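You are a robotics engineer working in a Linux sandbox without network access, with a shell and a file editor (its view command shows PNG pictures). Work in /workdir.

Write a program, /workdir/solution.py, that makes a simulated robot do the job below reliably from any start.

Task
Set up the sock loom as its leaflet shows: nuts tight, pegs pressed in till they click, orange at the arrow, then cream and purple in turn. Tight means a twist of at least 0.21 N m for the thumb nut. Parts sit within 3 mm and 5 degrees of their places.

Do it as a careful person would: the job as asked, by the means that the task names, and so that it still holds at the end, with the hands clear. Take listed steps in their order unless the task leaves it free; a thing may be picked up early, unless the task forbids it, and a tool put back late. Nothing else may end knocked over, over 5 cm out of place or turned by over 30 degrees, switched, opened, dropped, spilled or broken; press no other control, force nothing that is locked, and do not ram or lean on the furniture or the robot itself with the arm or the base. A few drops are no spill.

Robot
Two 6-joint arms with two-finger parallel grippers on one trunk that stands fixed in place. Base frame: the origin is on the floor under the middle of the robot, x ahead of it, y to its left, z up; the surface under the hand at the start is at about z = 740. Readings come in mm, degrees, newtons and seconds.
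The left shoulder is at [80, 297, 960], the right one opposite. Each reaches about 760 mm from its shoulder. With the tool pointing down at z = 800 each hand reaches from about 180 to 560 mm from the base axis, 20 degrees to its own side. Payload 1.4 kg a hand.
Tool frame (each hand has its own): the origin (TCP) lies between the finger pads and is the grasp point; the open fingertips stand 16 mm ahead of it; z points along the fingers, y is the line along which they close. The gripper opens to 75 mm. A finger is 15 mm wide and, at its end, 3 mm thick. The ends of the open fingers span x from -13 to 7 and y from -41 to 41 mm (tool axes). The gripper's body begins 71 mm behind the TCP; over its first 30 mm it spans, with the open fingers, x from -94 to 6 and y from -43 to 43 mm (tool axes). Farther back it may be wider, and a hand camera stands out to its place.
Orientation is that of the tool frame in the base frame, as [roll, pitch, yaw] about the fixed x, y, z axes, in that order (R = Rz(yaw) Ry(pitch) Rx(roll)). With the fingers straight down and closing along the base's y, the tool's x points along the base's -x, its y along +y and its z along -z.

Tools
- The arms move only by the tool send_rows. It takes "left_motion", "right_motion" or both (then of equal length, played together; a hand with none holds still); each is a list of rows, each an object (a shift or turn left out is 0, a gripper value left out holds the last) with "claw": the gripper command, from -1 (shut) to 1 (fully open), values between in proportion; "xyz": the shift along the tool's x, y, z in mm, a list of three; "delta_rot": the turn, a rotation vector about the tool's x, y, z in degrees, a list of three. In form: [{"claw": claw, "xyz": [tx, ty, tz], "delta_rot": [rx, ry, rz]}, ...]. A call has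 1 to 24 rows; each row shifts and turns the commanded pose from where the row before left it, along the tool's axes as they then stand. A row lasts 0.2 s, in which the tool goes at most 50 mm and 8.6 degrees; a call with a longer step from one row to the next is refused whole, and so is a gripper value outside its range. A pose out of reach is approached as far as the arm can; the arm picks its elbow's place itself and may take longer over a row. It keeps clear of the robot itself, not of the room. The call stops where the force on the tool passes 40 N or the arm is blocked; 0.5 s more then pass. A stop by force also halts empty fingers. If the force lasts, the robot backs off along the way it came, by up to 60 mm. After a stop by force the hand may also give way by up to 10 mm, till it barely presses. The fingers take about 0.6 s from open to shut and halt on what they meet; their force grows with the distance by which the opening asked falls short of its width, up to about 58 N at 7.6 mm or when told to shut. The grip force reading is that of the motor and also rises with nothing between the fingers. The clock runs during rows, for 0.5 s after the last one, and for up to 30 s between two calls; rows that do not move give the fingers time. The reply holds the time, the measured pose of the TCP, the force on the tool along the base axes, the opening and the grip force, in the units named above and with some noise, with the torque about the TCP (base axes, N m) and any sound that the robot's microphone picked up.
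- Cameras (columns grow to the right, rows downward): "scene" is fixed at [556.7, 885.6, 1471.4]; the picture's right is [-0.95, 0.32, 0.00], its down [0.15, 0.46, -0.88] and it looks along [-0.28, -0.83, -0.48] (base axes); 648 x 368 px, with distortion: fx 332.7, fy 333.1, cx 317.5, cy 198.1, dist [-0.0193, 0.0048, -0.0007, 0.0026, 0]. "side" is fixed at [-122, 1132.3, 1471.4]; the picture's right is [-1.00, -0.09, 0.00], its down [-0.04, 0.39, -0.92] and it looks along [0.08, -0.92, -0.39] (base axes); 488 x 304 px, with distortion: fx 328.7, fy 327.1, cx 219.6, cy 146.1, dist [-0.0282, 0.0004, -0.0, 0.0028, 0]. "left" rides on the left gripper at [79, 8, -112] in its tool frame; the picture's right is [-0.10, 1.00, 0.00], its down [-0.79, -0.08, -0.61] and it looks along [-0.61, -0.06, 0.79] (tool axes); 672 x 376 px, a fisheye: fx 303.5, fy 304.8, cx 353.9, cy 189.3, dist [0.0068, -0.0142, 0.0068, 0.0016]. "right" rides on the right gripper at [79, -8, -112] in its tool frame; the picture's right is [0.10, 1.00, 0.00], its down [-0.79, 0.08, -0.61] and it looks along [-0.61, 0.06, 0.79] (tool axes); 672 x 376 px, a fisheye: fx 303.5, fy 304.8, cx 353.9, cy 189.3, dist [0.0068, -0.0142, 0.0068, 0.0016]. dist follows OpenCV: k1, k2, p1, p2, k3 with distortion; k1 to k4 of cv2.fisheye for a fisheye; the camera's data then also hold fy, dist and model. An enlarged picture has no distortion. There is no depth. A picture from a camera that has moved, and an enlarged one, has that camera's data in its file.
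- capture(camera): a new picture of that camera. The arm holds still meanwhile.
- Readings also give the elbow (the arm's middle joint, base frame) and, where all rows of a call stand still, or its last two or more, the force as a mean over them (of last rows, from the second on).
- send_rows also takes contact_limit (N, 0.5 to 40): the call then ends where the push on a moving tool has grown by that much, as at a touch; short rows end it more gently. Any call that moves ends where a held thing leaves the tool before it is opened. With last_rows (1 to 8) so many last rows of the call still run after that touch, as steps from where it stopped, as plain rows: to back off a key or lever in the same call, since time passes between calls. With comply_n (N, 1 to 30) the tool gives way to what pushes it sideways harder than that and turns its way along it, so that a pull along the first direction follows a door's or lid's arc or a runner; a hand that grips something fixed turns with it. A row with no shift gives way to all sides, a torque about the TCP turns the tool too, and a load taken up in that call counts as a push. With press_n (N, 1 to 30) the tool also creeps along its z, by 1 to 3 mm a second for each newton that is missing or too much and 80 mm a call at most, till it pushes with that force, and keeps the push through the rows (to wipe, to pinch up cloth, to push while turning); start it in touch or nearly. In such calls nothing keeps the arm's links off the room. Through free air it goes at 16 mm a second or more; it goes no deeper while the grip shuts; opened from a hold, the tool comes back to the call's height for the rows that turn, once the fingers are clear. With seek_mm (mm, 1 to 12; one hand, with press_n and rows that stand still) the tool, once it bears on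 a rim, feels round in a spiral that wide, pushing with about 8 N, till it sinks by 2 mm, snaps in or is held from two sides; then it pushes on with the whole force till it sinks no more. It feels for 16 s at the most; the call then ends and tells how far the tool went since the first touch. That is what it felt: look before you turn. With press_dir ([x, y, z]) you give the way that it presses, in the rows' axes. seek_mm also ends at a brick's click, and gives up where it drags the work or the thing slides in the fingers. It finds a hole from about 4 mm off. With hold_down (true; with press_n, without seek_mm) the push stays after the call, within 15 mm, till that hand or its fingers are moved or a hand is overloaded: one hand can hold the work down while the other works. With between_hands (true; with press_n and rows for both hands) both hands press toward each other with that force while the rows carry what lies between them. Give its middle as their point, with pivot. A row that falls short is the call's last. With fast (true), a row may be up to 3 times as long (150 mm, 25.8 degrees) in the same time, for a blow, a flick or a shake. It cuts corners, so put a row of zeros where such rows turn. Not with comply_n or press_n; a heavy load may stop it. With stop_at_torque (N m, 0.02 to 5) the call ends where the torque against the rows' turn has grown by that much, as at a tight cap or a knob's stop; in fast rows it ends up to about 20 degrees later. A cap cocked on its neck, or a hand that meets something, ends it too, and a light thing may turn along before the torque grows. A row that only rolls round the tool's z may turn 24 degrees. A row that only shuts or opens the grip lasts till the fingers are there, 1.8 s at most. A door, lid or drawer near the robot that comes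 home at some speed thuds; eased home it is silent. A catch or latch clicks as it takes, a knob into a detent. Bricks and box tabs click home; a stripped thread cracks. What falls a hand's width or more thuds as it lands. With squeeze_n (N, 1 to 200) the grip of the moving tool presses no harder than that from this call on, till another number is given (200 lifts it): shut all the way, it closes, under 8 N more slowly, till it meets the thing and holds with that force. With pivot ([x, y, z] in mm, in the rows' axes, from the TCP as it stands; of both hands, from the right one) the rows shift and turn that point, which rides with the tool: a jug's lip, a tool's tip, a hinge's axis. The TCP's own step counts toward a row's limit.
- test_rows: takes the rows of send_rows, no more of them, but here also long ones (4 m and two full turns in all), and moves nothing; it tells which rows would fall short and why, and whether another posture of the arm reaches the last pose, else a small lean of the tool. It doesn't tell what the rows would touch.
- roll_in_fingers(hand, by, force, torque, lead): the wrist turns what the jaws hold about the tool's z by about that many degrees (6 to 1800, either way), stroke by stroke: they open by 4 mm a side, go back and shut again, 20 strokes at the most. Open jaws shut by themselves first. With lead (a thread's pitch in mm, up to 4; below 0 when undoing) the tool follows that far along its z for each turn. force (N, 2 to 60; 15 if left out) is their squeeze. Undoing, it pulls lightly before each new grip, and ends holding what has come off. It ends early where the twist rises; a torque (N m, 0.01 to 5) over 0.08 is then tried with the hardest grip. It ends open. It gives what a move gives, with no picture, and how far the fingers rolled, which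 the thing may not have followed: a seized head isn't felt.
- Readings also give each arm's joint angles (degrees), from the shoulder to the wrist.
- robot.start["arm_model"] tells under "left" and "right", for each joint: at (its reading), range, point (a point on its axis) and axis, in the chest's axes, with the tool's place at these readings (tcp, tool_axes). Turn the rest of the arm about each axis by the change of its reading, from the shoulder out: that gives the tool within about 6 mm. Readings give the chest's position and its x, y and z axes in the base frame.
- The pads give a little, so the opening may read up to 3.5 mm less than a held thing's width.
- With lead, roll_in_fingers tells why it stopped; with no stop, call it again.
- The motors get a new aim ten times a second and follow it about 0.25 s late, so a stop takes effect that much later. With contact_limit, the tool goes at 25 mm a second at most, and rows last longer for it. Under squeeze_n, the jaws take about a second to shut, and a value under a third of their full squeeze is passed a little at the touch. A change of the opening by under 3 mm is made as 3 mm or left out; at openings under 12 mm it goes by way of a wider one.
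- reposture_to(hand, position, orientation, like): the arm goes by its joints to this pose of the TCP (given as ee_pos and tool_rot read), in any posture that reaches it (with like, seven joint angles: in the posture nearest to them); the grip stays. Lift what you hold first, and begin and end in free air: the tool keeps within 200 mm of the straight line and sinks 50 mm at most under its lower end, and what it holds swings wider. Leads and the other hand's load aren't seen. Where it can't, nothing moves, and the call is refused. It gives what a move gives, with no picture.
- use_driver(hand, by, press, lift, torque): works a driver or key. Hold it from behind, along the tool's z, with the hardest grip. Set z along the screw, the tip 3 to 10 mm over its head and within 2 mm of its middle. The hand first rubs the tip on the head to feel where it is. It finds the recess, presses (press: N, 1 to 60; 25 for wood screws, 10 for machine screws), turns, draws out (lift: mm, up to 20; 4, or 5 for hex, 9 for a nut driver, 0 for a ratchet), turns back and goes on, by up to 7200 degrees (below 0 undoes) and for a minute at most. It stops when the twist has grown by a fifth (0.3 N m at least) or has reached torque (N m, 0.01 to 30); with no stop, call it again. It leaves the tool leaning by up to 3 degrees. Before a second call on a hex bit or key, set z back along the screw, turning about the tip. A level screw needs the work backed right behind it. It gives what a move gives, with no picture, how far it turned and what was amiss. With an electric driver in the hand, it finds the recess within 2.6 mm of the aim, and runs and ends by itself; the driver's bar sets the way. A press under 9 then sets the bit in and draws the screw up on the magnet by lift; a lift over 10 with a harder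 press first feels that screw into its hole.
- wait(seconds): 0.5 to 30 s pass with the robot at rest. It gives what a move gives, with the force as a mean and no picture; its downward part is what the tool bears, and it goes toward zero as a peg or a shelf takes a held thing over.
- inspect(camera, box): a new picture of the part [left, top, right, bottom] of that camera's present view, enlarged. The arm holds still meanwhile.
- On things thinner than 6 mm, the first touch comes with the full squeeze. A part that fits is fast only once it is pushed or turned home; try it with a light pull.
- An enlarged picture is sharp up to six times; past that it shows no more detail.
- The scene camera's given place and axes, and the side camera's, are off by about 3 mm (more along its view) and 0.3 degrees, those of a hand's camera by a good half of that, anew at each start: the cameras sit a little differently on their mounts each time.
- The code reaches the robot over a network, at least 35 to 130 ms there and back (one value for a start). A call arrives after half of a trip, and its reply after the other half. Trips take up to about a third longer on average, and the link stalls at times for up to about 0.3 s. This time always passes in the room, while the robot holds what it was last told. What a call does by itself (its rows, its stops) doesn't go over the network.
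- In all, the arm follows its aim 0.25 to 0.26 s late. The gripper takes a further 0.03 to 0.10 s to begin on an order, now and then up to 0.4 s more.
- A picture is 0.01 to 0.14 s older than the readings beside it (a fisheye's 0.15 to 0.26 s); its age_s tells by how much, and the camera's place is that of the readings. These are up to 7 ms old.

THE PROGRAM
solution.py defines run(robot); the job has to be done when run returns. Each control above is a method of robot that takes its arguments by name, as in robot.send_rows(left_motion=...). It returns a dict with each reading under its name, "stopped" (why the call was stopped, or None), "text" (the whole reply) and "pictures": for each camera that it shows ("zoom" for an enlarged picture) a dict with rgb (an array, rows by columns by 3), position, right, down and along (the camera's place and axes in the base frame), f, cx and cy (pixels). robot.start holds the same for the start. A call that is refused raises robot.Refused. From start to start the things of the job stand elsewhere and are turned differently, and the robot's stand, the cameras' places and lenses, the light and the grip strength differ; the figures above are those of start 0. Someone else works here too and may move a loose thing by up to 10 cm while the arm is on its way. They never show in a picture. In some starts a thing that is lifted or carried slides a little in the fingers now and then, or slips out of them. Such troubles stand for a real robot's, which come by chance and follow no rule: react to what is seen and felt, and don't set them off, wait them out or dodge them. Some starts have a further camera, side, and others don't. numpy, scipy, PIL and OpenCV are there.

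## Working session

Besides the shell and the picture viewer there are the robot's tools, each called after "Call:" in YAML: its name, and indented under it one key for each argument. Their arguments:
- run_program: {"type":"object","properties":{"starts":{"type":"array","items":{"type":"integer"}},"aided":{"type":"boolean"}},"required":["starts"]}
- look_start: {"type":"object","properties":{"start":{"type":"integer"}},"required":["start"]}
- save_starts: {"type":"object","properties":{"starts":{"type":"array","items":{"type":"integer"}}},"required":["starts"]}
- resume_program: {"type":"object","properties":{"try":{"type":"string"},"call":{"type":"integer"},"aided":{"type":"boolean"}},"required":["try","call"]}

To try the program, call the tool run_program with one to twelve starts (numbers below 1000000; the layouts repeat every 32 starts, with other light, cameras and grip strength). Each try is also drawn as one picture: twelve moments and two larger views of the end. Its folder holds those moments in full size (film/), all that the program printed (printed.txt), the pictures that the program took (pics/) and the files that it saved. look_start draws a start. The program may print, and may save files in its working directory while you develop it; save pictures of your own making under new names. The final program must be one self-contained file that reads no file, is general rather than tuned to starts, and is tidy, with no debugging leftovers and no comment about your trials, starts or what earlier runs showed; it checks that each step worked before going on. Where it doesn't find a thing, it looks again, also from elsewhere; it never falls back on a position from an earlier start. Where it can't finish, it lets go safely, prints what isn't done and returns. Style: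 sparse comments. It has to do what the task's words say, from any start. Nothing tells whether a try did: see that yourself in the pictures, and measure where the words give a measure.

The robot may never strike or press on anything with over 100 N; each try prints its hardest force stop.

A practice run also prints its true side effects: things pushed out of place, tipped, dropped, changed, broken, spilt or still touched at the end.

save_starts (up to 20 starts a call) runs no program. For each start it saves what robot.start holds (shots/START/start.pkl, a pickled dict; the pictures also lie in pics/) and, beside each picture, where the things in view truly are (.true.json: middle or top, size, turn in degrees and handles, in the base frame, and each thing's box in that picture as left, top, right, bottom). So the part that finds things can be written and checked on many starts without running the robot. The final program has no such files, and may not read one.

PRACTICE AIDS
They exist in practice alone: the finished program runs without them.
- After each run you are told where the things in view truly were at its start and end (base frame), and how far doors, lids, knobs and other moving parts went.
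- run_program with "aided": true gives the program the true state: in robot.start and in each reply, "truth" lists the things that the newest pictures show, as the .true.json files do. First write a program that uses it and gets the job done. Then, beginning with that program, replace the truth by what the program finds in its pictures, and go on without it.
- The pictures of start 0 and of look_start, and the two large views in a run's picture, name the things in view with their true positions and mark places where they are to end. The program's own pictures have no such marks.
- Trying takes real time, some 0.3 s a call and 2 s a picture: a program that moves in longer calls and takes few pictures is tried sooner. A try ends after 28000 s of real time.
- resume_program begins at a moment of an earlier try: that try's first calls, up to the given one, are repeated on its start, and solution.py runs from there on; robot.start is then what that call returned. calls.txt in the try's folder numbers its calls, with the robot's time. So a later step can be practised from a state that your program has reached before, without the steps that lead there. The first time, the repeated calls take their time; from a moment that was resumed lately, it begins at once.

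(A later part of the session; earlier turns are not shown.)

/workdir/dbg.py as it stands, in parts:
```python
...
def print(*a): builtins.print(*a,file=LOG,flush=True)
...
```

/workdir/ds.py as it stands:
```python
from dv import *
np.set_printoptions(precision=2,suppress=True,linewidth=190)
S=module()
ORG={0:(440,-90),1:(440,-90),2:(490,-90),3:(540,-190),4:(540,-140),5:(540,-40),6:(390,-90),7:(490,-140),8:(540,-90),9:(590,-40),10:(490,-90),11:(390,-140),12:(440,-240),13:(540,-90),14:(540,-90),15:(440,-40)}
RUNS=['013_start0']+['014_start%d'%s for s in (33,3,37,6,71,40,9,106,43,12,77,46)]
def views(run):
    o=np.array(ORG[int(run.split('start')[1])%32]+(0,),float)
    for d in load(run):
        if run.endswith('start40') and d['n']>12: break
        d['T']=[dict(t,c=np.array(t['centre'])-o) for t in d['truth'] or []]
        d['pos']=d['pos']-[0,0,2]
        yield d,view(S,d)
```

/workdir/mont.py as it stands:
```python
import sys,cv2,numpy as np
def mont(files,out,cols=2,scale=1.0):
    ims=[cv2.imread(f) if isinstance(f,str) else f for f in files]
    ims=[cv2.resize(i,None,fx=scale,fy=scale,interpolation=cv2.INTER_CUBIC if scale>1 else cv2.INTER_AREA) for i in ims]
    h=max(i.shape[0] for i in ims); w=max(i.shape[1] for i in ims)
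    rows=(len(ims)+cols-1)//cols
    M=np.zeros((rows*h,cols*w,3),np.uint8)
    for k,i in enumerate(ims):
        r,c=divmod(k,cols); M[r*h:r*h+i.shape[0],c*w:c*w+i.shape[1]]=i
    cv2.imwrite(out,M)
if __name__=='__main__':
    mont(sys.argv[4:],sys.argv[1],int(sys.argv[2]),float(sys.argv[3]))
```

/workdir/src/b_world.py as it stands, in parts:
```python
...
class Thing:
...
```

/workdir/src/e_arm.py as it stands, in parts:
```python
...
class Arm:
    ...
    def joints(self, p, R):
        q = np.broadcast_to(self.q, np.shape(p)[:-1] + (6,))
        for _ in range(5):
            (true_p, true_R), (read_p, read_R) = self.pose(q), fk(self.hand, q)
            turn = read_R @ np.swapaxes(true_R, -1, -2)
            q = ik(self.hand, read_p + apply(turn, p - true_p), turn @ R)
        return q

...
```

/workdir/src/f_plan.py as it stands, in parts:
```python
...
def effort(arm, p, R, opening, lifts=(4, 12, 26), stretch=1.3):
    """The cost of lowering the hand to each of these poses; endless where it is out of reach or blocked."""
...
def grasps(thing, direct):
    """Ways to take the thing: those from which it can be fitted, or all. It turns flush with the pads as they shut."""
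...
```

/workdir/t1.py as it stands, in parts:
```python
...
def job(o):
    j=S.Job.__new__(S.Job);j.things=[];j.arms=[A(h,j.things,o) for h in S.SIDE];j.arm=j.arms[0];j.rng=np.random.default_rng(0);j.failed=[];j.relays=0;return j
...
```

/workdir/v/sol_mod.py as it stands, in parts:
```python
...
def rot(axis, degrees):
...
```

```bash
cd /workdir && sed -n 300,600p src/g_job.py; cat dbg.py dbg2.py
```

```text
            if cost.min() < swiped.min() + 3 + 2 * swipes or not np.isfinite(swiped.min()) or swipes == 4:
                break
            self.swipe(PEG_LEANS[swiped.argmin()])
        k = np.argmin(cost[:, 0] - [2 * np.array_equal(hole, last) for hole in holes])
        return (holes[k], yaw[k, 0]) if np.isfinite(cost[k, 0]) else (None, None)

    def fit_peg(self):
        arm, hole, offset = self.arm, None, np.zeros(2)
        for attempt in range(14):
            last, (hole, yaw) = hole, self.aim(hole)
            if hole is None:
                return self.lay()
            again, b = np.array_equal(hole, last), swing(arm.held)
            R = arm.upright(tool(yaw, b))
            arm.travel(arm.joints(hole + (15 if again else 21) * UP - R @ arm.held.foot(), R), claw=0, squeeze_n=200)
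            view = arm.look()
            self.check_load()
            if abs(swing(arm.held) - b) > 6:
                continue
            spot = min([hole] + list(view.on_plane(dark_spots(view)[:, :2], RAIL_Z)), key=lambda P: 2.5 if P is hole else norm(P - hole))
            offset = offset * again + (attempt > 2) * self.rng.normal(0, 0.5, 2)
            off = self.enter(spot, yaw, offset)
            if off is not None:
                offset = np.clip(0.6 * offset - (0.3, 0.5) * np.clip(off[:2], -3, 3), -1.6, 1.6)
            elif self.seat(spot):
                return
            arm.line(arm.pose()[0] + (RAIL_Z + 12 - arm.tip()[2]) * UP, step=4)
        raise Trouble('the peg does not go in')

    def enter(self, hole, yaw, offset):
        """Lands the tip tilted beyond the hole, drags it in and straightens it; gives how far off it is, unless it sank."""
        arm, axes = self.arm, rot('z', yaw)
        out, across, _ = axes.T
        R, tip, t = arm.upright(tool(yaw, swing(arm.held))), arm.held.foot(), np.linspace(0, 1, 5)[1:, None]
        leaning, shift = expm(-across * np.radians(8) * (1 - np.vstack([0, t]))) @ R, axes[:, :2] @ offset
        start = hole + shift + 2 * out - leaning[0] @ tip
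        arm.heard = ''
        arm.line(start + 8 * UP, leaning[0], step=6, rest=0)
        arm.line(start + 3 * UP, leaning[0], step=2.5)
        arm.settle(start + 3 * UP, leaning[0], tip, tol=0.7, weights=(1, 1, 0.5, 0.3, 0.3, 0.1), tries=4)
        arm.line(start - 2 * UP, leaning[0], step=2)
        drag = arm.joints(start - 2 * UP - t * (6 * out + 2 * UP), leaning[[0] * 4])
        straighten = arm.joints(hole + (1 - t) * shift - (4 + 3 * t) * UP - (4 - 3 * t) * out - leaning[1:] @ tip, leaning[1:])
        arm.follow(np.vstack([drag, straighten]), arm.strain(tip, -2 * UP))
        held, view = arm.held, arm.look()
        seen = arm.measure(view=view) > 0.6
        off = (arm.tip() - hole) @ axes
        arm.held = arm.held if off[2] > -5 else held
        sunk = 'snap' in arm.heard or off[2] < -1.7 and norm(off[:2]) < 3.2 and (seen or off[2] < -7)
        return None if sunk else off

    def press(self, hole):
        """Pushes harder and harder until the peg clicks; tells whether it slid down with nothing to hold it."""
        arm = self.arm
        tip, R, loose = arm.held.foot(), arm.pose()[1], False
        most = min(31, 18 / np.abs(arm.strain(tip, UP)).max())
        for force in np.r_[4:most:4, most]:
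            if 'snap' in arm.heard or loose and force > 16:
                break
            arm.push(tip, force)
            off = arm.tip() - hole
            loose = loose or force <= 8 and off[2] < -8.5 - force / 5
            if norm(logm(arm.pose()[1] @ R.T)) > 0.2 or norm(off[:2]) > 5 + force / 3 or off[2] < -16 - force / 2:
                break
        arm.push(tip, force / 3)
        arm.push(tip, 0)
        return loose

    def seat(self, hole):
        """Presses the peg home, or leaves it for a fresh grip. False if it has drawn it out, as this part does not hold it."""
        arm, key = self.arm, tuple(nearest(PEG_HOLES, hole))
        loose = self.press(hole)
        self.presses.append(key)
        peg, hopeless = peg_in(hole, arm.held.colour), self.presses.count(key) > 5 or len(arm.held.refused) > 4
        if 'snap' not in arm.heard and not hopeless and (loose or self.presses.count(key) > 2):
            if arm.comes_free():
                arm.held.refused += (part(hole),)
                self.presses = [other for other in self.presses if other != key]
                self.fitters.clear()
                return False
            arm.line(arm.pose()[0] - 9 * UP, step=2)
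        peg.refused, peg.fixed = arm.held.refused, 'snap' in arm.heard or hopeless
        if hopeless and 'snap' not in arm.heard:
            self.unclicked.append(peg)
        if not peg.fixed:
            peg.p, peg.score = peg.p + 3 * UP, 0.5
        self.things.append(peg)
        self.release(25)
        return True

    def fit_on_stud(self):
        arm, kind = self.arm, self.arm.held.kind
        self.check_load(2.0)
        options = [(stud, p, R, cost) for stud in self.places_for(arm.held) for p, R, cost in seatings(kind, stud)]
        turned = np.array([R @ arm.held.R.T for _, _, R, _ in options])
        cost = effort(arm, np.array([option[1] for option in options]) - turned @ arm.held.p, turned, self.grasp.opening, (4, 14))
        if not np.isfinite(cost.min()):
            raise Trouble('the %s cannot be brought to a stud' % kind)
        stud, _, pose, _ = options[np.argmin(cost + [option[3] for option in options])]

        def hand(height, aside=np.zeros(3), twist=0.0):
            R = rot('z', twist) @ pose @ arm.held.R.T
            return stud + aside + height * UP - R @ arm.held.foot(), R

        for attempt in range(12):
            if attempt % 3 == 0:
                arm.travel(arm.joints(*hand(14 if attempt else 20)))
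                arm.look()
                self.check_load()
            aside = rot('z', 137 * attempt) @ [0.25 * np.sqrt(attempt), 0, 0]
            arm.line(*hand(3, aside), step=3)
            arm.settle(*hand(3, aside), arm.held.foot(), tol=0.5, weights=(1, 1, 0.5, 0.5, 0.5, 0.6), tries=4)
            arm.line(*hand(-6.5, aside), step=2)
            if arm.tip()[2] < stud[2] - 3.8:
                break
        else:
            raise Trouble('the %s does not go onto the stud' % kind)
        if kind == 'nut':
            arm.line(*hand(-9), step=2)
            seated = arm.held.moved(stud + 7.5 * UP, np.eye(3))
        else:
            for twist in (0, 2, -2, 3.5, -3.5, 5, -5):
                arm.line(*hand(-19, twist=twist), step=2.5)
                if arm.tip()[2] < RAIL_Z - 3:
                    break
            else:
                raise Trouble('the bridge does not go between the rails')
            arm.line(*hand(-27), step=2.5)
            seated = arm.held.moved(stud - 14 * UP, rot('z', -90 * np.sign(stud[1])))
        arm.push(arm.held.foot(), 0)
        self.fix(seated)
        self.release(self.grasp.opening)

    def tighten(self, stud):
        nut = next(t for t in self.things if t.fixed and t.kind == 'nut' and norm((t.p - stud)[:2]) < 6)
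        arm = max(self.arms, key=lambda arm: strokes(arm, stud + UP)[0])
        _, turns, pad = strokes(arm, stud + UP)
        if turns is None:
            raise Trouble('the nut is out of reach')
        self.use(arm)
        turns = rot('z', -np.arange(0, 10 * len(turns) - 9, STROKE_STEP / 2)) @ turns[0]

        def joints(steps, lift=0.0):
            return arm.joints(nut.p + (lift - 5) * UP - turns[steps] @ pad, turns[steps])

        arm.grip(44)
        arm.travel(joints(0, 25))
        arm.look()
        arm.line(nut.p - 5 * UP - turns[0] @ pad, turns[0], step=3)
        readings, total, strained = [], 0, 0
        while total < 12 * 360:
            arm.settle(nut.p - 5 * UP - turns[0] @ pad, turns[0], pad, tol=1.4, tries=3)
            arm.grip(0, 48 if strained else 28)
            if not 22 < arm.opening < 31:
                raise Trouble('the fingers missed the nut')
            k = 0
            while k < len(turns) - 2:
                steps = np.arange(k, min(k + (2 if strained else 25 if total < 4 * 360 else 11), len(turns)), 1 if strained else 2)[1:]
                turned = (steps[-1] - k) * STROKE_STEP / 2
                nut.p[2] = max(NUT_TOP, nut.p[2] - turned / 360)
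                arm.follow(joints(steps), slack=10, rest=1)
                k, total = steps[-1], total + turned
                twist = arm.twist - (np.percentile(readings, 40) if len(readings) > 4 else 0.15)
                if twist > TIGHT and strained:
                    self.tight.append(tuple(stud))
                    nut.p[2] = NUT_TOP
                    arm.play([arm.motor], rest=2)
                    return self.release(44)
                if twist > 0.12 and not strained:
                    arm.grip(0, 48)
                strained = 6 if twist > 0.12 else max(strained - 1, 0)
                readings += [arm.twist] * (not strained)
            arm.grip(44)
            arm.follow(joints(np.r_[k:0:-2, 0]))
        raise Trouble('the nut does not tighten')

    def recover(self):
        arm = self.arm
        arm.sync()
        self.fitters.clear()
        near = arm.pose()[0] if self.grasp is None or arm.held else self.grasp.p
        if self.grasp is not None:
            self.failed.append((arm.hand, self.grasp.p, self.grasp.R))
        if arm.held and arm.opening > 5:
            tip = arm.tip()
            on_loom = np.all(np.abs(tip[:2]) < (50, 200)) and tip[2] < (RAIL_Z - 1 if arm.held.kind == 'peg' else STUD_Z - 1)
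            if not on_loom or arm.comes_free():
                arm.rise(12, step=3)
                arm.rise(20)
                arm.sync()
                return self.lay()
            arm.line(arm.pose()[0] - 9 * UP, step=2)
        self.release(arm.opening + 10 if arm.opening < 30 else arm.opening)
        arm.sync()
        self.search(near)

    def attempt(self, action, *arguments):
        """Runs one step, and after trouble gets the hand empty and clear again."""
        for step in [lambda: action(*arguments)] + [self.recover] * 4:
            try:
                step()
                break
            except self.troubles as trouble:
                print('Trouble:', trouble)
        self.grasp = None if self.arm.held is None else self.grasp
        return self.arm.held is None

    def get_ready(self):
        for arm in self.arms:
            arm.sync()
        for arm in self.arms:
            self.use(arm)
            arm.calibrate()

    def complete(self, colour):
        """Fills all places of this colour; tells whether that worked."""
        searches = 0
        for _ in range(6 * len(PLACES[colour]) + 10):
            slack = [stud for stud in STUDS if colour == 'brass' and tuple(stud) not in self.tight
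                     and not any(np.array_equal(stud, place) for place in self.open_places(colour))]
            if slack:
                step = self.tighten, slack[0]
            elif not self.open_places(colour):
                return True
            elif self.loose(colour):
                step = self.advance, colour
            elif searches < 6:
                searches += 1
                step = self.survey, (1, -1)[(colour == 'cream') == searches % 2], 260
            else:
                break
            if not self.attempt(*step):
                break
        return False

    def review(self):
        """Looks over the loom and reopens the place of any peg whose hole shows empty."""
        for y in (-80, 80):
            for view in self.scan([np.array([0.0, y, RAIL_Z])], 270):
                spots = view.on_plane(dark_spots(view)[:, :2], RAIL_Z)
                self.forget([t for t in self.things if t.fixed and t.kind == 'peg' and np.any(norm((spots - t.p)[:, :2], axis=1) < 2)])

    def work(self):
        for _ in range(3):
            try:
                self.get_ready()
                break
            except self.troubles as trouble:
                print('Trouble:', trouble)
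        else:
            return
        for side in (-1, 1):
            self.attempt(self.survey, side)
        if all(self.complete(colour) for colour in PLACES):
            self.attempt(self.review)
            all(self.complete(colour) for colour in PEG_COLOURS)

    def finish(self):
        arm = self.arm
        for step in ([lambda: self.release(arm.opening + 12)] if arm.held else []) + [lambda: arm.travel(PARK)]:
            with contextlib.suppress(*self.troubles):
                step()
        missing = ['%d x %s not fitted' % (len(self.open_places(c)), NAMES[c]) for c in PLACES if self.open_places(c)]
        missing += ['a thumb nut not tight'] * (2 - len(self.tight)) + ['a %s did not click' % NAMES[t.colour] for t in self.unclicked]
        print('Not done: ' + '; '.join(missing) if missing else 'The loom is set up.')


def run(robot):
    job = Job(robot)
    job.work()
    job.finish()
# ---- debugging layer
import pickle, time, re, builtins, resource
LOG=open('log.txt','w')
def print(*a): builtins.print(*a,file=LOG,flush=True)
np.set_printoptions(precision=1, suppress=True, linewidth=170)
NVIEW=[0]; TAG=['']; LAST={}; VERBOSE=1
def _picture(self, box):
    r=self.robot.inspect(camera=self.hand, box=[int(v) for v in box]); pic=r['pictures']['zoom']
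    view=View(pic,self.mount,self.opening); LAST['pic']=(pic,r.get('truth')); view.n=NVIEW[0]; NVIEW[0]+=1
    return view
Arm.picture=_picture
def _logged(f):
    def g(self,*a,**k):
        p,R=self.pose(); view=f(self,*a,**k); p1,R1=self.pose(); pic,truth=LAST['pic']
        d=dict(n=view.n,tag=TAG[0],hand=self.hand,f=pic['f'],cx=pic['cx'],cy=pic['cy'],pos=view.pos,axes=view.axes,tool=(p1,R1),before=(p,R),opening=self.opening,holes=getattr(view,'holes',-1),tint=self.tint,mount=self.mount,edges=getattr(view,'edges',-1),
               q=self.q,motor=self.motor,cmd=self.cmd,errors=self.errors,truth=truth,t=LAST.get('t'),things=[(t.kind,t.colour,t.p,t.R,t.score) for t in self.things],
               held=None if self.held is None else (self.held.kind,self.held.colour,self.held.p,self.held.R,self.held.score))
        with open('views.pkl','ab') as fh: pickle.dump(d,fh)
        if VERBOSE>1 and d['holes']>=0: print('  view',view.n,TAG[0],self.hand,'holes',view.holes,'edges',getattr(view,'edges',0),'jump',p1-p,'%.2f'%np.degrees(norm(logm(R1@R.T))))
        return view
    return g
Arm.look=_logged(Arm.look); Arm.zoom=_logged(Arm.zoom)
def note(view,things):
    with open('extra.pkl','ab') as fh: pickle.dump((view.n,[(t.kind,t.colour,t.p,t.R,t.score) for t in things]),fh)
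_read=Arm.read
def read(self,reply):
    LAST['t']=reply['time_s']; self.reply=reply
    odd=[l for l in reply['text'].split('\n') if l and not re.match(r'(left|right)_(ee_pos|tool_rot|ft_force|torque|width|grasp_force|joint angles|elbow): [^a-z]*$|chest|time_s|stops so far|(left|right)_mean force|(left|right) joints allow',l)]
    if odd and reply['time_s']>0 and VERBOSE: print('      ! t%.0f'%reply['time_s'],*odd)
    return _read(self,reply)
Arm.read=read
def info(a,tag,*more):
    r=a.reply;h=a.hand;p,R=a.pose()
    print(tag,'t%.1f'%r['time_s'],p,'F',np.array(r[h+'_ft_force']),'e',a.cmd-a.motor,'w',a.opening,r[h+'_grasp_force'],*more)
# ---- job tracing
import traceback
def T(): return 't%.0f'%LAST.get('t',0)
def deg(R):
    y=heading(R[:,1])-90; Q=rot('z',-y)@R
    return 'yaw %.0f lean %.0f side %.0f'%((y+180)%360-180,np.degrees(np.arctan2(Q[0,2],-Q[2,2])),np.degrees(np.arcsin(R[2,1])))
def desc(t): return '%s%s %s h%.0f e%.0f s%.2f'%(t.colour,' STAND' if t.standing() else '',t.middle(),heading(-t.R[:,2] if t.kind=='peg' else t.R[:,0]),np.degrees(np.arcsin(t.R[2,2 if t.kind=='peg' else 0])),t.score)
def wrap(cls,name,before=None,after=None):
    f=getattr(cls,name)
    def g(self,*a,**k):
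        old=TAG[0]
        if cls is Job and name!='observe': TAG[0]=name
        if before: before(self,*a,**k)
        try: r=f(self,*a,**k)
        finally: TAG[0]=old
        if after: after(self,r,*a,**k)
        return r
    setattr(cls,name,g)
def held(a):
    h=a.held; return 'p %s b %.1f side %.1f'%(h.p,swing(h),np.degrees(np.arcsin(-h.R[1,2]))) if h.kind=='peg' else 'p %s'%h.p
wrap(Job,'take',lambda s,arm,t,g,f:print(T(),'PICK' if f else 'CARRY',arm.hand,desc(t),deg(g.R),'open %d tw %d cost %.1f'%(g.opening,g.twist,g.cost),'head' if g.by_head else '','v%d'%NVIEW[0]),
     lambda s,r,arm,t,g,f:print('   got w %.1f'%arm.opening,held(arm),'' if apart(s.grasp,g.p,g.R)<1 else 'replanned '+deg(s.grasp.R)))
wrap(Job,'swipe',lambda s,goal:print('   swipe to',goal,'from %.0f'%swing(s.arm.held)))
_ps=plan_swipe
def plan_swipe(arm,goal):
    r=_ps(arm,goal); print('      wall',r[0][-1],deg(r[1]),'gain %.0f n %d'%(r[3],len(r[0]))); return r
wrap(Arm,'measure',None,lambda a,r,*x,**k:print('      measure %.2f'%r,held(a),'v%d'%(NVIEW[0]-1)))
def post_enter(s,r,hole,yaw,o): print('   enter',hole[:2],'yaw %.0f q2 %.0f'%(yaw,s.arm.q[2]),o,'seen',rot('z',-yaw)@(s.arm.tip()-hole),'IN' if r is None else 'miss')
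wrap(Job,'enter',None,post_enter)
wrap(Arm,'comes_free',None,lambda a,r:print('   comes_free',r,'v%d'%(NVIEW[0]-1)))
wrap(Job,'review',None,lambda s,r:print(T(),'review v%d'%NVIEW[0]))
def pre_push(a,point,force): LAST['F']=max(LAST.get('F',0),force)
wrap(Arm,'push',pre_push)
wrap(Job,'press',lambda s,h:LAST.update(F=0),lambda s,r,h:print('   press F %.0f'%LAST['F'],'depth %.1f'%(s.arm.tip()[2]-RAIL_Z),'SNAP' if 'snap' in s.arm.heard else 'LOOSE' if r else 'STUCK',s.arm.held.refused))
wrap(Job,'lay',None,lambda s,r:print('   laid',deg(s.arm.pose()[1]),s.arm.pose()[0]))
wrap(Job,'fit_on_stud',None,lambda s,r:print('   on stud',deg(s.arm.pose()[1]),T()))
wrap(Job,'tighten',lambda s,stud:(LAST.update(tw=[]),print(T(),'tighten',stud)),lambda s,r,stud:print('   tight',s.arm.hand,deg(s.arm.pose()[1]),len(LAST['tw']),np.array(LAST['tw'][-14:]).round(2).tolist()))
wrap(Arm,'follow',None,lambda a,r,*x,**k:LAST['tw'].append(a.twist) if k.get('slack')==10 else None)
wrap(Job,'survey',None,lambda s,r,*a:print(T(),'survey',{c:len(s.loose(c)) for c in list(PLACES)+[None]},'v%d'%NVIEW[0]))
wrap(Job,'recover',lambda s:print('   recover',T(),s.arm.pose()[0],'w',s.arm.opening,'v%d'%NVIEW[0]))
wrap(Job,'fit_peg')
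def logged_things(s,r):
    with open('after.pkl','ab') as fh: pickle.dump((r.n,[(t.kind,t.colour,t.p,t.R,t.score) for t in s.things]),fh)
wrap(Job,'observe',None,logged_things)
def summary(s,r): print('END',T(),'open',{c:len(s.open_places(c)) for c in PLACES},'tight',len(s.tight),'fails',len(s.failed),'cpu %.0f'%time.process_time(),'MB',resource.getrusage(0).ru_maxrss//1024)
wrap(Job,'finish',None,summary)
```

```bash
cd /workdir && cat lg.py && python3 lg.py 026_start5 0 700 | cut -c1-260 | head -60; echo ------; python3 lg.py 026_start9 0 600 | cut -c1-260 | head -40
```

```text
import sys,re
# compact log: lg.py RUN [from_t] [to_t]
L=open('/workdir/runs/%s/log.txt'%sys.argv[1]).read().split('\n'); a=float(sys.argv[2]) if len(sys.argv)>2 else 0; b=float(sys.argv[3]) if len(sys.argv)>3 else 1e9
t=0; out=[]
for l in L:
    m=re.match(r't(\d+) ',l)
    if m: t=int(m.group(1))
    if not a<=t<=b: continue
    l=re.sub(r'\s+',' ',l.strip()).replace('[ ','[')
    m=re.match(r'measure (\S+) p \[(.*?)\]( b (\S+) side (\S+))? (v\d+)',l)
    if m: out[-1]+=' m%s%s'%(m.group(1)[1:],'(%s,%s)%s'%(m.group(4).split('.')[0],m.group(5).split('.')[0],m.group(6)) if m.group(3) else m.group(6)); continue
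    if l.startswith('! t') and 'snap' in l: continue
    if l.startswith('wall') or l.startswith('got') or l.startswith('recover') or l.startswith('laid') or l.startswith('on stud'): out[-1]+=' | '+l; continue
    if out and out[-1].startswith(l[:30]) and l.startswith('Trouble'): out[-1]+='+'; continue
    out.append(l.replace('the commanded pose is now the measured one',''))
print('\n'.join(out))
t66 survey {'brown': 1, 'brass': 2, 'orange': 0, 'purple': 0, 'cream': 8, None: 8} v16
t109 survey {'brown': 2, 'brass': 2, 'orange': 1, 'purple': 7, 'cream': 8, None: 0} v25
t109 PICK right brown [-134.8 -148.5 756.9] h90 e1 s0.84 yaw 90 lean 21 side -1 open 60 tw 0 cost 1.0 v25 | got w 42.6 p [-7.4 -0.3 8.6] m.97v26 m.96v28 | on stud yaw 90 lean 20 side 1 t161
t161 PICK left brown [-160.1 114.7 756.7] h12 e-0 s0.66 yaw 12 lean 35 side 1 open 60 tw 0 cost 2.5 v29 | got w 42.6 p [-6.9 0.7 12. ] m.94v30 m.93v32 m.90v34 m.93v36 m.92v38
Trouble: the bridge does not go onto the stud | recover t296 [0.8 187.3 801.9] w 42.6 v39 | laid yaw -41 lean 35 side -0 [-148.7 181. 808.1]
t324 PICK left brown [-129.6 163.2 756.2] h-40 e-0 s0.91 yaw -40 lean 35 side 0 open 51 tw 0 cost 2.5 v41 | got w 42.6 p [-6.5 0.4 12. ] m.96v42 m.95v44 m.94v46 m.94v48 m.94v50 | on stud yaw -91 lean 35 side 2 t448
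t448 PICK left brass [-122.6 39.7 759. ] h0 e0 s0.88 yaw -105 lean 25 side 0 open 45 tw 0 cost 0.4 v51 | got w 26.8 p [-0.8 0.8 4.7] m.95v52 m.97v54 | on stud yaw -15 lean 24 side 0 t492
t492 tighten [0. 173. 785.]
tight left yaw 90 lean 10 side 1 40 [0.11, 0.11, 0.12, 0.09, 0.1, 0.12, 0.08, 0.08, 0.06, 0.09, 0.08, 0.14, 0.48, 0.58]
------
t61 survey {'brown': 1, 'brass': 1, 'orange': 0, 'purple': 0, 'cream': 8, None: 8} v16
t100 survey {'brown': 2, 'brass': 2, 'orange': 1, 'purple': 7, 'cream': 8, None: 0} v24
t100 PICK left brown [-201.9 160.2 756.8] h75 e2 s0.85 yaw -105 lean -23 side 19 open 60 tw 0 cost 11.1 v24 | got w 42.5 p [4.3 1. 10. ] m.98v25 m.95v27
Trouble: the bridge does not go between the rails | recover t154 [-0.7 180.7 788.4] w 42.5 v28
comes_free False v29
Trouble: no bridge can be taken | recover t180 [-68.6 297.6 910.1] w 42.0 v35
! t183 heard: thud
t198 PICK left brown [-75.7 272. 768.7] h-98 e0 s0.97 yaw -98 lean 35 side -0 open 51 tw 0 cost 11.7 v39 | got w 43.0 p [-6.1 3.1 11.8] m.96v40 m.95v42 m.94v44 m.93v46
Trouble: the bridge does not go between the rails | recover t301 [-0.7 187.1 790.4] w 42.7 v47
comes_free True v48 | laid yaw -19 lean 35 side -3 [-158.3 172.9 803.2]
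t332 PICK left brown [-127.1 162.1 757. ] h-19 e0 s0.96 yaw -19 lean 40 side 0 open 51 tw 0 cost 10.5 v51 | got w 42.7 p [-7.6 0.2 13.1] m.96v52 m.94v54 m.94v56
Trouble: the bridge does not go between the rails | recover t402 [1.3 186.3 785.2] w 42.7 v57
comes_free True v58 | laid yaw -61 lean 40 side -0 [-147.3 -54.3 797.2]
t432 PICK left brown [-130.5 -82.3 757.6] h-59 e0 s0.91 yaw -59 lean 40 side 0 open 51 tw 0 cost 10.4 v61 | got w 42.7 p [-6.9 -0.5 12.9] m.87v62 m.93v64
Trouble: the bridge does not go between the rails | recover t474 [0.7 187.1 785.9] w 42.7 v65
comes_free False v66
! t486 stopped in row 4 (left hand): the held thing left the tool; 
Trouble: stopped in row 4 (left hand): the held thing left the tool;  | recover t486 [-20.4 175.9 817.6] w 42.7 v67
Trouble: no bridge can be taken | recover t515 [-54.7 -13.9 917.6] w 74.9 v70+ | recover t536 [-115.7 26. 905.4] w 74.9 v75
t558 CARRY left brown [-0. 152.3 776.2] h-88 e-9 s0.77 yaw -67 lean 44 side -3 open 60 tw 20 cost 6.8 v80 | got w 49.9 p [-9.3 1.7 14.8] replanned yaw -70 lean 41 side 2
! t594 stopped in row 6 (left hand): the held thing left the tool; 
Trouble: stopped in row 6 (left hand): the held thing left the tool;  | recover t594 [-2.2 183.5 804.8] w 32.9 v81 | laid yaw -20 lean 46 side 1 [-163.2 -68.6 795.7]
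```

```bash
cd /workdir && cat dv.py && python3 dv.py 026_start9 3 1.0 29 48 58 66 56 64
```

```text
import sys,pickle,glob,cv2,numpy as np
from mont import mont
import importlib.util
def module():
    src=''.join(open(f).read() for f in sorted(glob.glob('/workdir/src/*.py')))
    open('/workdir/v/sol_mod.py','w').write(src); sys.path.insert(0,'/workdir/v'); import sol_mod; return sol_mod
def load(run):
    V=[];f=open(f'/workdir/runs/{run}/views.pkl','rb')
    while True:
        try: V.append(pickle.load(f))
        except EOFError: break
    F=sorted(glob.glob(f'/workdir/runs/{run}/pics/*zoom*.png'),key=lambda s:int(s.split('/')[-1].split('_')[0]))
    W={d['n']:d for d in V}; V=[]
    for n,name in enumerate(F): V.append(dict(W[n] if n in W else V[-1],file=name,n=n))
    try:
        f=open(f'/workdir/runs/{run}/extra.pkl','rb')
        while True:
            n,T=pickle.load(f); V[n].setdefault('extra',[]).extend(T)
    except (EOFError,FileNotFoundError): pass
    try:
        f=open(f'/workdir/runs/{run}/after.pkl','rb')
        while True:
            n,T=pickle.load(f); V[n]['things']=T
    except (EOFError,FileNotFoundError): pass
    for d in V:
        if d.get('held'):
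            k,c,p,R,s=d['held'];P,Q=d['tool'];d['things']=d['things']+[(k,c,P+Q@p,Q@R,s)]
    return V
def view(S,d):
    d=dict(d);d['rgb']=cv2.imread(d['file'])[...,::-1]
    v=S.View(d,d.get('mount') or S.camera_mount(d['hand']),d['opening']);v.pos,v.axes=d['pos'],d['axes'];v.raw=d['rgb'][...,::-1].copy();return v
def draw(S,v,im,things,col=(0,255,0)):
    for k,c,p,R,s in things:
        for part in S.SHAPES[k]:
            uv=v.project(S.place(p,R,part))
            if np.abs(uv).max()<3000: cv2.polylines(im,[cv2.convexHull((uv*8).astype(np.int32))],True,col,1,cv2.LINE_AA,3)
if __name__=='__main__':
    S=module();V=load(sys.argv[1]);ims=[]
    for i in sys.argv[4:]:
        d=V[int(i.rstrip('te'))];v=view(S,d);im=v.raw
        if i.endswith('t'): draw(S,v,im,d['things']+d.get('extra',[]))
        if i.endswith('e'): draw(S,v,im,d.get('extra',[]))
        if d.get('mask'): im[v.free<.5]//=2
        im=im[::-1,::-1].copy();cv2.putText(im,'%s %s'%(i,d['tag']),(10,30),0,1,(0,0,255),2);ims.append(im)
    mont(ims,'/workdir/v/a.png',int(sys.argv[2]),float(sys.argv[3]))
```

View /workdir/v/a.png

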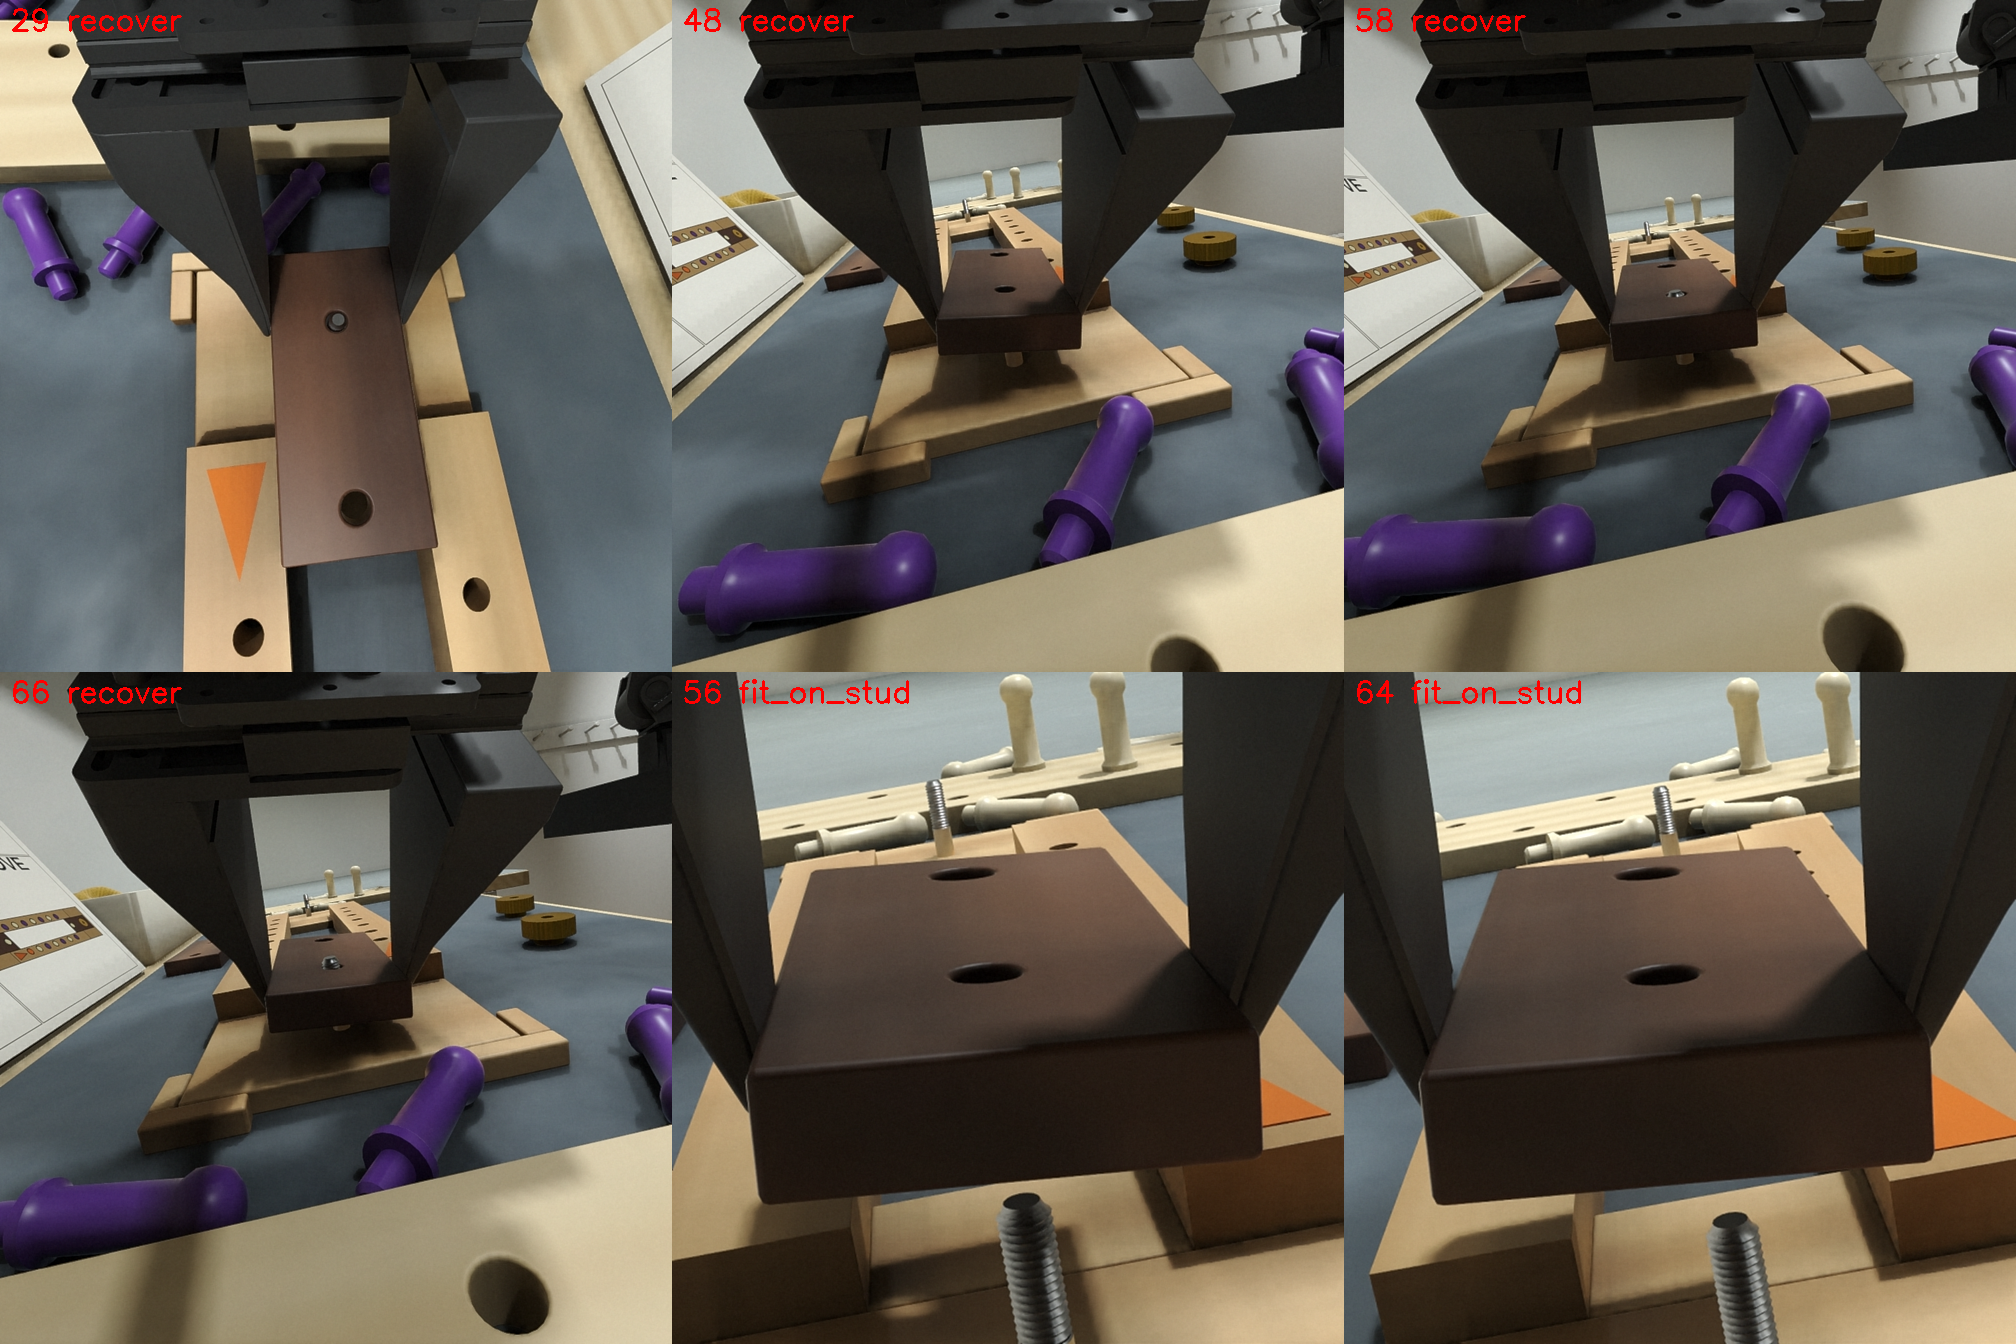

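```bash
cd /workdir && cat t6.py t1.py; grep -n "ORG" ds.py | head -3; cat truth.py | head -40
```

```text
# planner coverage on layouts like the seen ones (true places, random headings, settled on the ground)
from t1 import *
import truth,sys
def job(o):
    j=S.Job.__new__(S.Job);j.things=[];j.arms=[A(h,j.things,o) for h in S.SIDE];j.arm=j.arms[0];j.rng=np.random.default_rng(0);j.failed=[];j.relays=0;j.fitters={};j.bold=0;return j
def drop(t,tilts):
    best=None
    for R in tilts:
        u=t.moved(t.p,R); u.p=u.p+t.middle()-u.middle()
        P=np.vstack([S.place(u.p,u.R,s) for s in S.SHAPES[t.kind]]+([S.place(u.p,u.R,np.stack(S.grid(np.linspace(-26,66,12),np.linspace(-21.5,21.5,12),[-12]),-1))] if t.kind=='bridge' else [S.place(u.p,u.R,S.lathe(*[(z,5.6) for z in range(-30,-5,3)]))] if t.kind=='peg' else []))
        u.p=u.p+(S.floor_at(P)-P[:,2]).max()*S.UP
        if best is None or u.middle()[2]<best.middle()[2]-1e-6: best=u
    return best
def peg(xy,h,c='purple'):
    t=S.Thing('peg',c,[0,0,0],np.eye(3)); t.p=np.r_[xy,760]-t.middle()
    return drop(t,[S.peg_frame(S.rot('z',h)@S.rot('y',e)@[1,0,0]) for e in sorted(range(-40,41,1),key=abs)])
def scene(s,rng):
    o=np.array(ORG[s]); out=[]
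    for t in truth.things(s):
        xy=np.array(t['centre'][:2])-o
        if 'peg' in t['name']:
            if t['tilt']==0: out.append(S.peg_in(np.r_[xy,S.RACK_Z],'purple')); continue
            for k in range(40):
                u=peg(xy,rng.uniform(0,360))
                if abs(u.middle()[2]-t['centre'][2])<1.6+k/8 and all(S.overlap(u,v)<0 for v in out): break
            out.append(u)
        elif 'nut' in t['name']: out.append(S.Thing('nut','brass',np.r_[xy,S.MAT_Z+15],np.eye(3)))
        else:
            u=S.Thing('bridge','brown',[0,0,0],S.rot('z',t['yaw'])); u.p=np.r_[xy,760]-u.middle()
            out.append(drop(u,[S.rot('z',t['yaw'])@S.rot('x',a) for a in ((t['tilt'],-t['tilt']))]))
    return out
if __name__=='__main__':
    rng=np.random.default_rng(int(sys.argv[1]))
    for s in range(16):
        j=job(ORG[s]); j.things[:]=scene(s,rng); t0=time.time(); bad=[]
        for t in j.things:
            if t.standing(): continue
            c=min(j.choose(a,t,False).cost for a in j.arms)
            if c>15: bad.append('%s %s h%.0f e%.0f c%.0f'%(t.kind,t.middle().round(),S.heading(-t.R[:,2] if t.kind=='peg' else t.R[:,0]),np.degrees(np.arcsin(t.R[2,2])),c))
        print(s,ORG[s],'%.0fs'%(time.time()-t0),*bad,sep=' | ',flush=True)
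from ds import *
import time
class Fake:
    start=None
class A(S.Arm):
    def __init__(s,hand,things,o):
        s.hand=hand;s.things=things;s.errors=np.zeros(len(S.ERROR_SD));s.errors[S.ORIGIN]=S.LOOM_GUESS-np.array(o+(0,));s.slop=np.zeros(6);s.q=S.PARK;s.opening=30;s.held=None
def job(o):
    j=S.Job.__new__(S.Job);j.things=[];j.arms=[A(h,j.things,o) for h in S.SIDE];j.arm=j.arms[0];j.rng=np.random.default_rng(0);j.failed=[];j.relays=0;return j
if __name__=='__main__':
  print(len(S.WALLS))
  for o in ((440,-90),(590,-40),(440,-240),(390,-140),(540,-190)):
    j=job(o);print(o)
    for a in j.arms:
        t=time.time();c=S.insertions(a,S.PEG_HOLES,S.PEG_PAD,S.PEG_LEANS)[0];print(a.hand,c.min(1).round(0),S.PEG_LEANS[c.argmin(1)],'%.1f'%(time.time()-t))
        print('   strokes',[(round(r[0],1),r[1] is not None and len(r[1])) for r in [S.strokes(a,s+S.UP) for s in S.STUDS]])
        for b,goal in ((-70,15),(100,15),(-80,35),(0,35)):
            a.held=S.Thing('peg','cream',S.PEG_PAD,S.rot('y',b)@np.diag([1,-1,-1.]));t=time.time()
            p,R,out,gain=S.plan_swipe(a,goal);print('   swipe',b,goal,p[-1].round(0),out[:2],'gain',gain,len(p),'%.1f'%(time.time()-t),end=';')
        print()
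4:ORG={0:(440,-90),1:(440,-90),2:(490,-90),3:(540,-190),4:(540,-140),5:(540,-40),6:(390,-90),7:(490,-140),8:(540,-90),9:(590,-40),10:(490,-90),11:(390,-140),12:(440,-240),13:(540,-90),14:(540,-90),15:(440,-40)}
7:    o=np.array(ORG[int(run.split('start')[1])%32]+(0,),float)
import json,glob,pickle,numpy as np
def things(s):
    out={}
    for f in glob.glob(f'shots/{s}/pics/*.true.json'):
        for t in json.load(open(f))['things']:
            out[(t['name'],tuple(t['centre']))]=t
    return sorted(out.values(),key=lambda t:(t['name'],t['centre'][1]))
if __name__=='__main__':
  for s in range(16):
    T=things(s); d=pickle.load(open(f'shots/{s}/start.pkl','rb'))
    print(s,list(d['pictures']),d['left_ee_pos'],d['right_ee_pos'],d['chest position'])
    print('  B',[(*map(int,t['centre']),int(t['yaw']),t['tilt']) for t in T if 'bridge' in t['name']],'N',[(*map(int,t['centre']),t['tilt']) for t in T if 'nut' in t['name']])
    print('  P',' '.join('%d,%d,%d/%d/%d'%(*t['centre'],t['yaw'],t['tilt']) for t in T if 'peg' in t['name']))
```

```bash
cd /workdir && sed -i 's/s.opening=30;s.held=None/s.opening=30;s.held=None;s.daring=0.0/' t1.py && cat > t7.py <<'E'
from t1 import *
np.set_printoptions(precision=0,suppress=True,linewidth=200)
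for o in ((590,-40),(590,-190),(590,-240),(540,-40),(540,-190),(440,-240)):
    j=job(o)
    for stud in S.STUDS:
        for a in j.arms:
            out=[]
            for pitch,roll in ((0,0),(0,4),(3,4),(0,6),(6,0)):
                R=S.rot('y',-roll)@S.rot('z',-90*np.sign(stud[1]))@S.rot('y',-pitch)
                t=S.Thing('bridge','brown',stud-12.5*S.UP,R)
                g=S.grasps(t,True); c=S.effort(a,g.p,g.R,g.opening,(4,14))+g.cost
                k=c.argmin(); lean=np.degrees(np.arctan2(g.R[k][1,2],-g.R[k][2,2]))
                q=a.joints(g.p[k],g.R[k])
                out.append('p%dr%d c%.1f L%.0f cam%s q2 %.0f'%(pitch,roll,c[k],lean,'+' if g.R[k][1,0]>0 else '-',q[2]) if np.isfinite(c[k]) else '-')
            if set(out)!={'-'}: print(o,stud[1],a.hand,*out,sep=' | ')
E
python3 t7.py
```

```text
(590, -40) | 173.0 | left | p0r0 c14.0 L-50 cam+ q2 39 | p0r4 c8.3 L-45 cam+ q2 50 | p3r4 c8.0 L-43 cam+ q2 49 | p0r6 c6.5 L-40 cam+ q2 54 | p6r0 c13.2 L-51 cam+ q2 39
(590, -40) | -173.0 | right | - | p0r4 c8.1 L30 cam- q2 47 | p3r4 c7.9 L28 cam- q2 47 | p0r6 c5.9 L25 cam- q2 53 | -
(590, -190) | 173.0 | left | - | p0r4 c14.9 L-50 cam+ q2 37 | p3r4 c19.8 L-53 cam+ q2 37 | p0r6 c11.9 L-50 cam+ q2 44 | -
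(590, -190) | 173.0 | right | p0r0 c18.2 L55 cam- q2 39 | p0r4 c12.6 L45 cam- q2 40 | p3r4 c12.0 L47 cam- q2 43 | p0r6 c9.9 L45 cam- q2 47 | p6r0 c19.1 L54 cam- q2 39
(590, -190) | -173.0 | right | - | p0r4 c8.1 L-20 cam+ q2 46 | p3r4 c8.2 L-22 cam+ q2 46 | p0r6 c5.8 L-20 cam+ q2 52 | -
(590, -240) | 173.0 | right | p0r0 c15.4 L50 cam- q2 38 | p0r4 c9.2 L45 cam- q2 48 | p3r4 c9.3 L47 cam- q2 49 | p0r6 c7.4 L45 cam- q2 53 | p6r0 c15.7 L49 cam- q2 37
(590, -240) | -173.0 | right | - | p0r4 c8.1 L-30 cam+ q2 47 | p3r4 c8.4 L-32 cam+ q2 47 | p0r6 c6.0 L-30 cam+ q2 53 | -
(540, -40) | 173.0 | left | p0r0 c2.5 L-35 cam+ q2 67 | p0r4 c1.2 L-30 cam+ q2 73 | p3r4 c1.0 L-28 cam+ q2 72 | p0r6 c1.0 L-25 cam+ q2 74 | p6r0 c2.0 L-36 cam+ q2 67
(540, -40) | 173.0 | right | p0r0 c16.5 L55 cam- q2 42 | p0r4 c14.5 L50 cam- q2 42 | p3r4 c16.1 L52 cam- q2 46 | p0r6 c12.5 L50 cam- q2 47 | p6r0 c15.7 L59 cam- q2 53
(540, -40) | -173.0 | right | p0r0 c1.9 L20 cam- q2 65 | p0r4 c0.6 L20 cam- q2 74 | p3r4 c0.5 L18 cam- q2 73 | p0r6 c0.6 L15 cam- q2 76 | p6r0 c1.7 L26 cam- q2 66
(540, -190) | 173.0 | left | p0r0 c4.9 L-50 cam+ q2 62 | p0r4 c3.6 L-50 cam+ q2 69 | p3r4 c3.3 L-48 cam+ q2 67 | p0r6 c3.4 L-45 cam+ q2 68 | p6r0 c4.1 L-51 cam+ q2 63
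(540, -190) | 173.0 | right | p0r0 c4.0 L45 cam- q2 64 | p0r4 c2.7 L45 cam- q2 71 | p3r4 c3.0 L42 cam- q2 69 | p0r6 c2.5 L40 cam- q2 71 | p6r0 c4.7 L49 cam- q2 67
(540, -190) | -173.0 | right | p0r0 c1.7 L-15 cam+ q2 65 | p0r4 c0.5 L-15 cam+ q2 74 | p3r4 c0.5 L-12 cam+ q2 73 | p0r6 c0.5 L-15 cam+ q2 77 | p6r0 c1.9 L6 cam- q2 65
(440, -240) | 173.0 | left | p0r0 c1.0 L-35 cam+ q2 79 | p0r4 c0.7 L-30 cam+ q2 79 | p3r4 c0.6 L-28 cam+ q2 76 | p0r6 c0.9 L-25 cam+ q2 75 | p6r0 c0.7 L-36 cam+ q2 80
(440, -240) | 173.0 | right | p0r0 c0.0 L10 cam- q2 84 | p0r4 c0.0 L10 cam- q2 85 | p3r4 c0.0 L7 cam- q2 83 | p0r6 c0.3 L10 cam- q2 88 | p6r0 c0.0 L9 cam- q2 83
(440, -240) | -173.0 | right | p0r0 c0.0 L10 cam- q2 98 | p0r4 c0.0 L-10 cam+ q2 103 | p3r4 c0.0 L-7 cam+ q2 102 | p0r6 c0.3 L-10 cam+ q2 106 | p6r0 c0.0 L-4 cam+ q2 95
```

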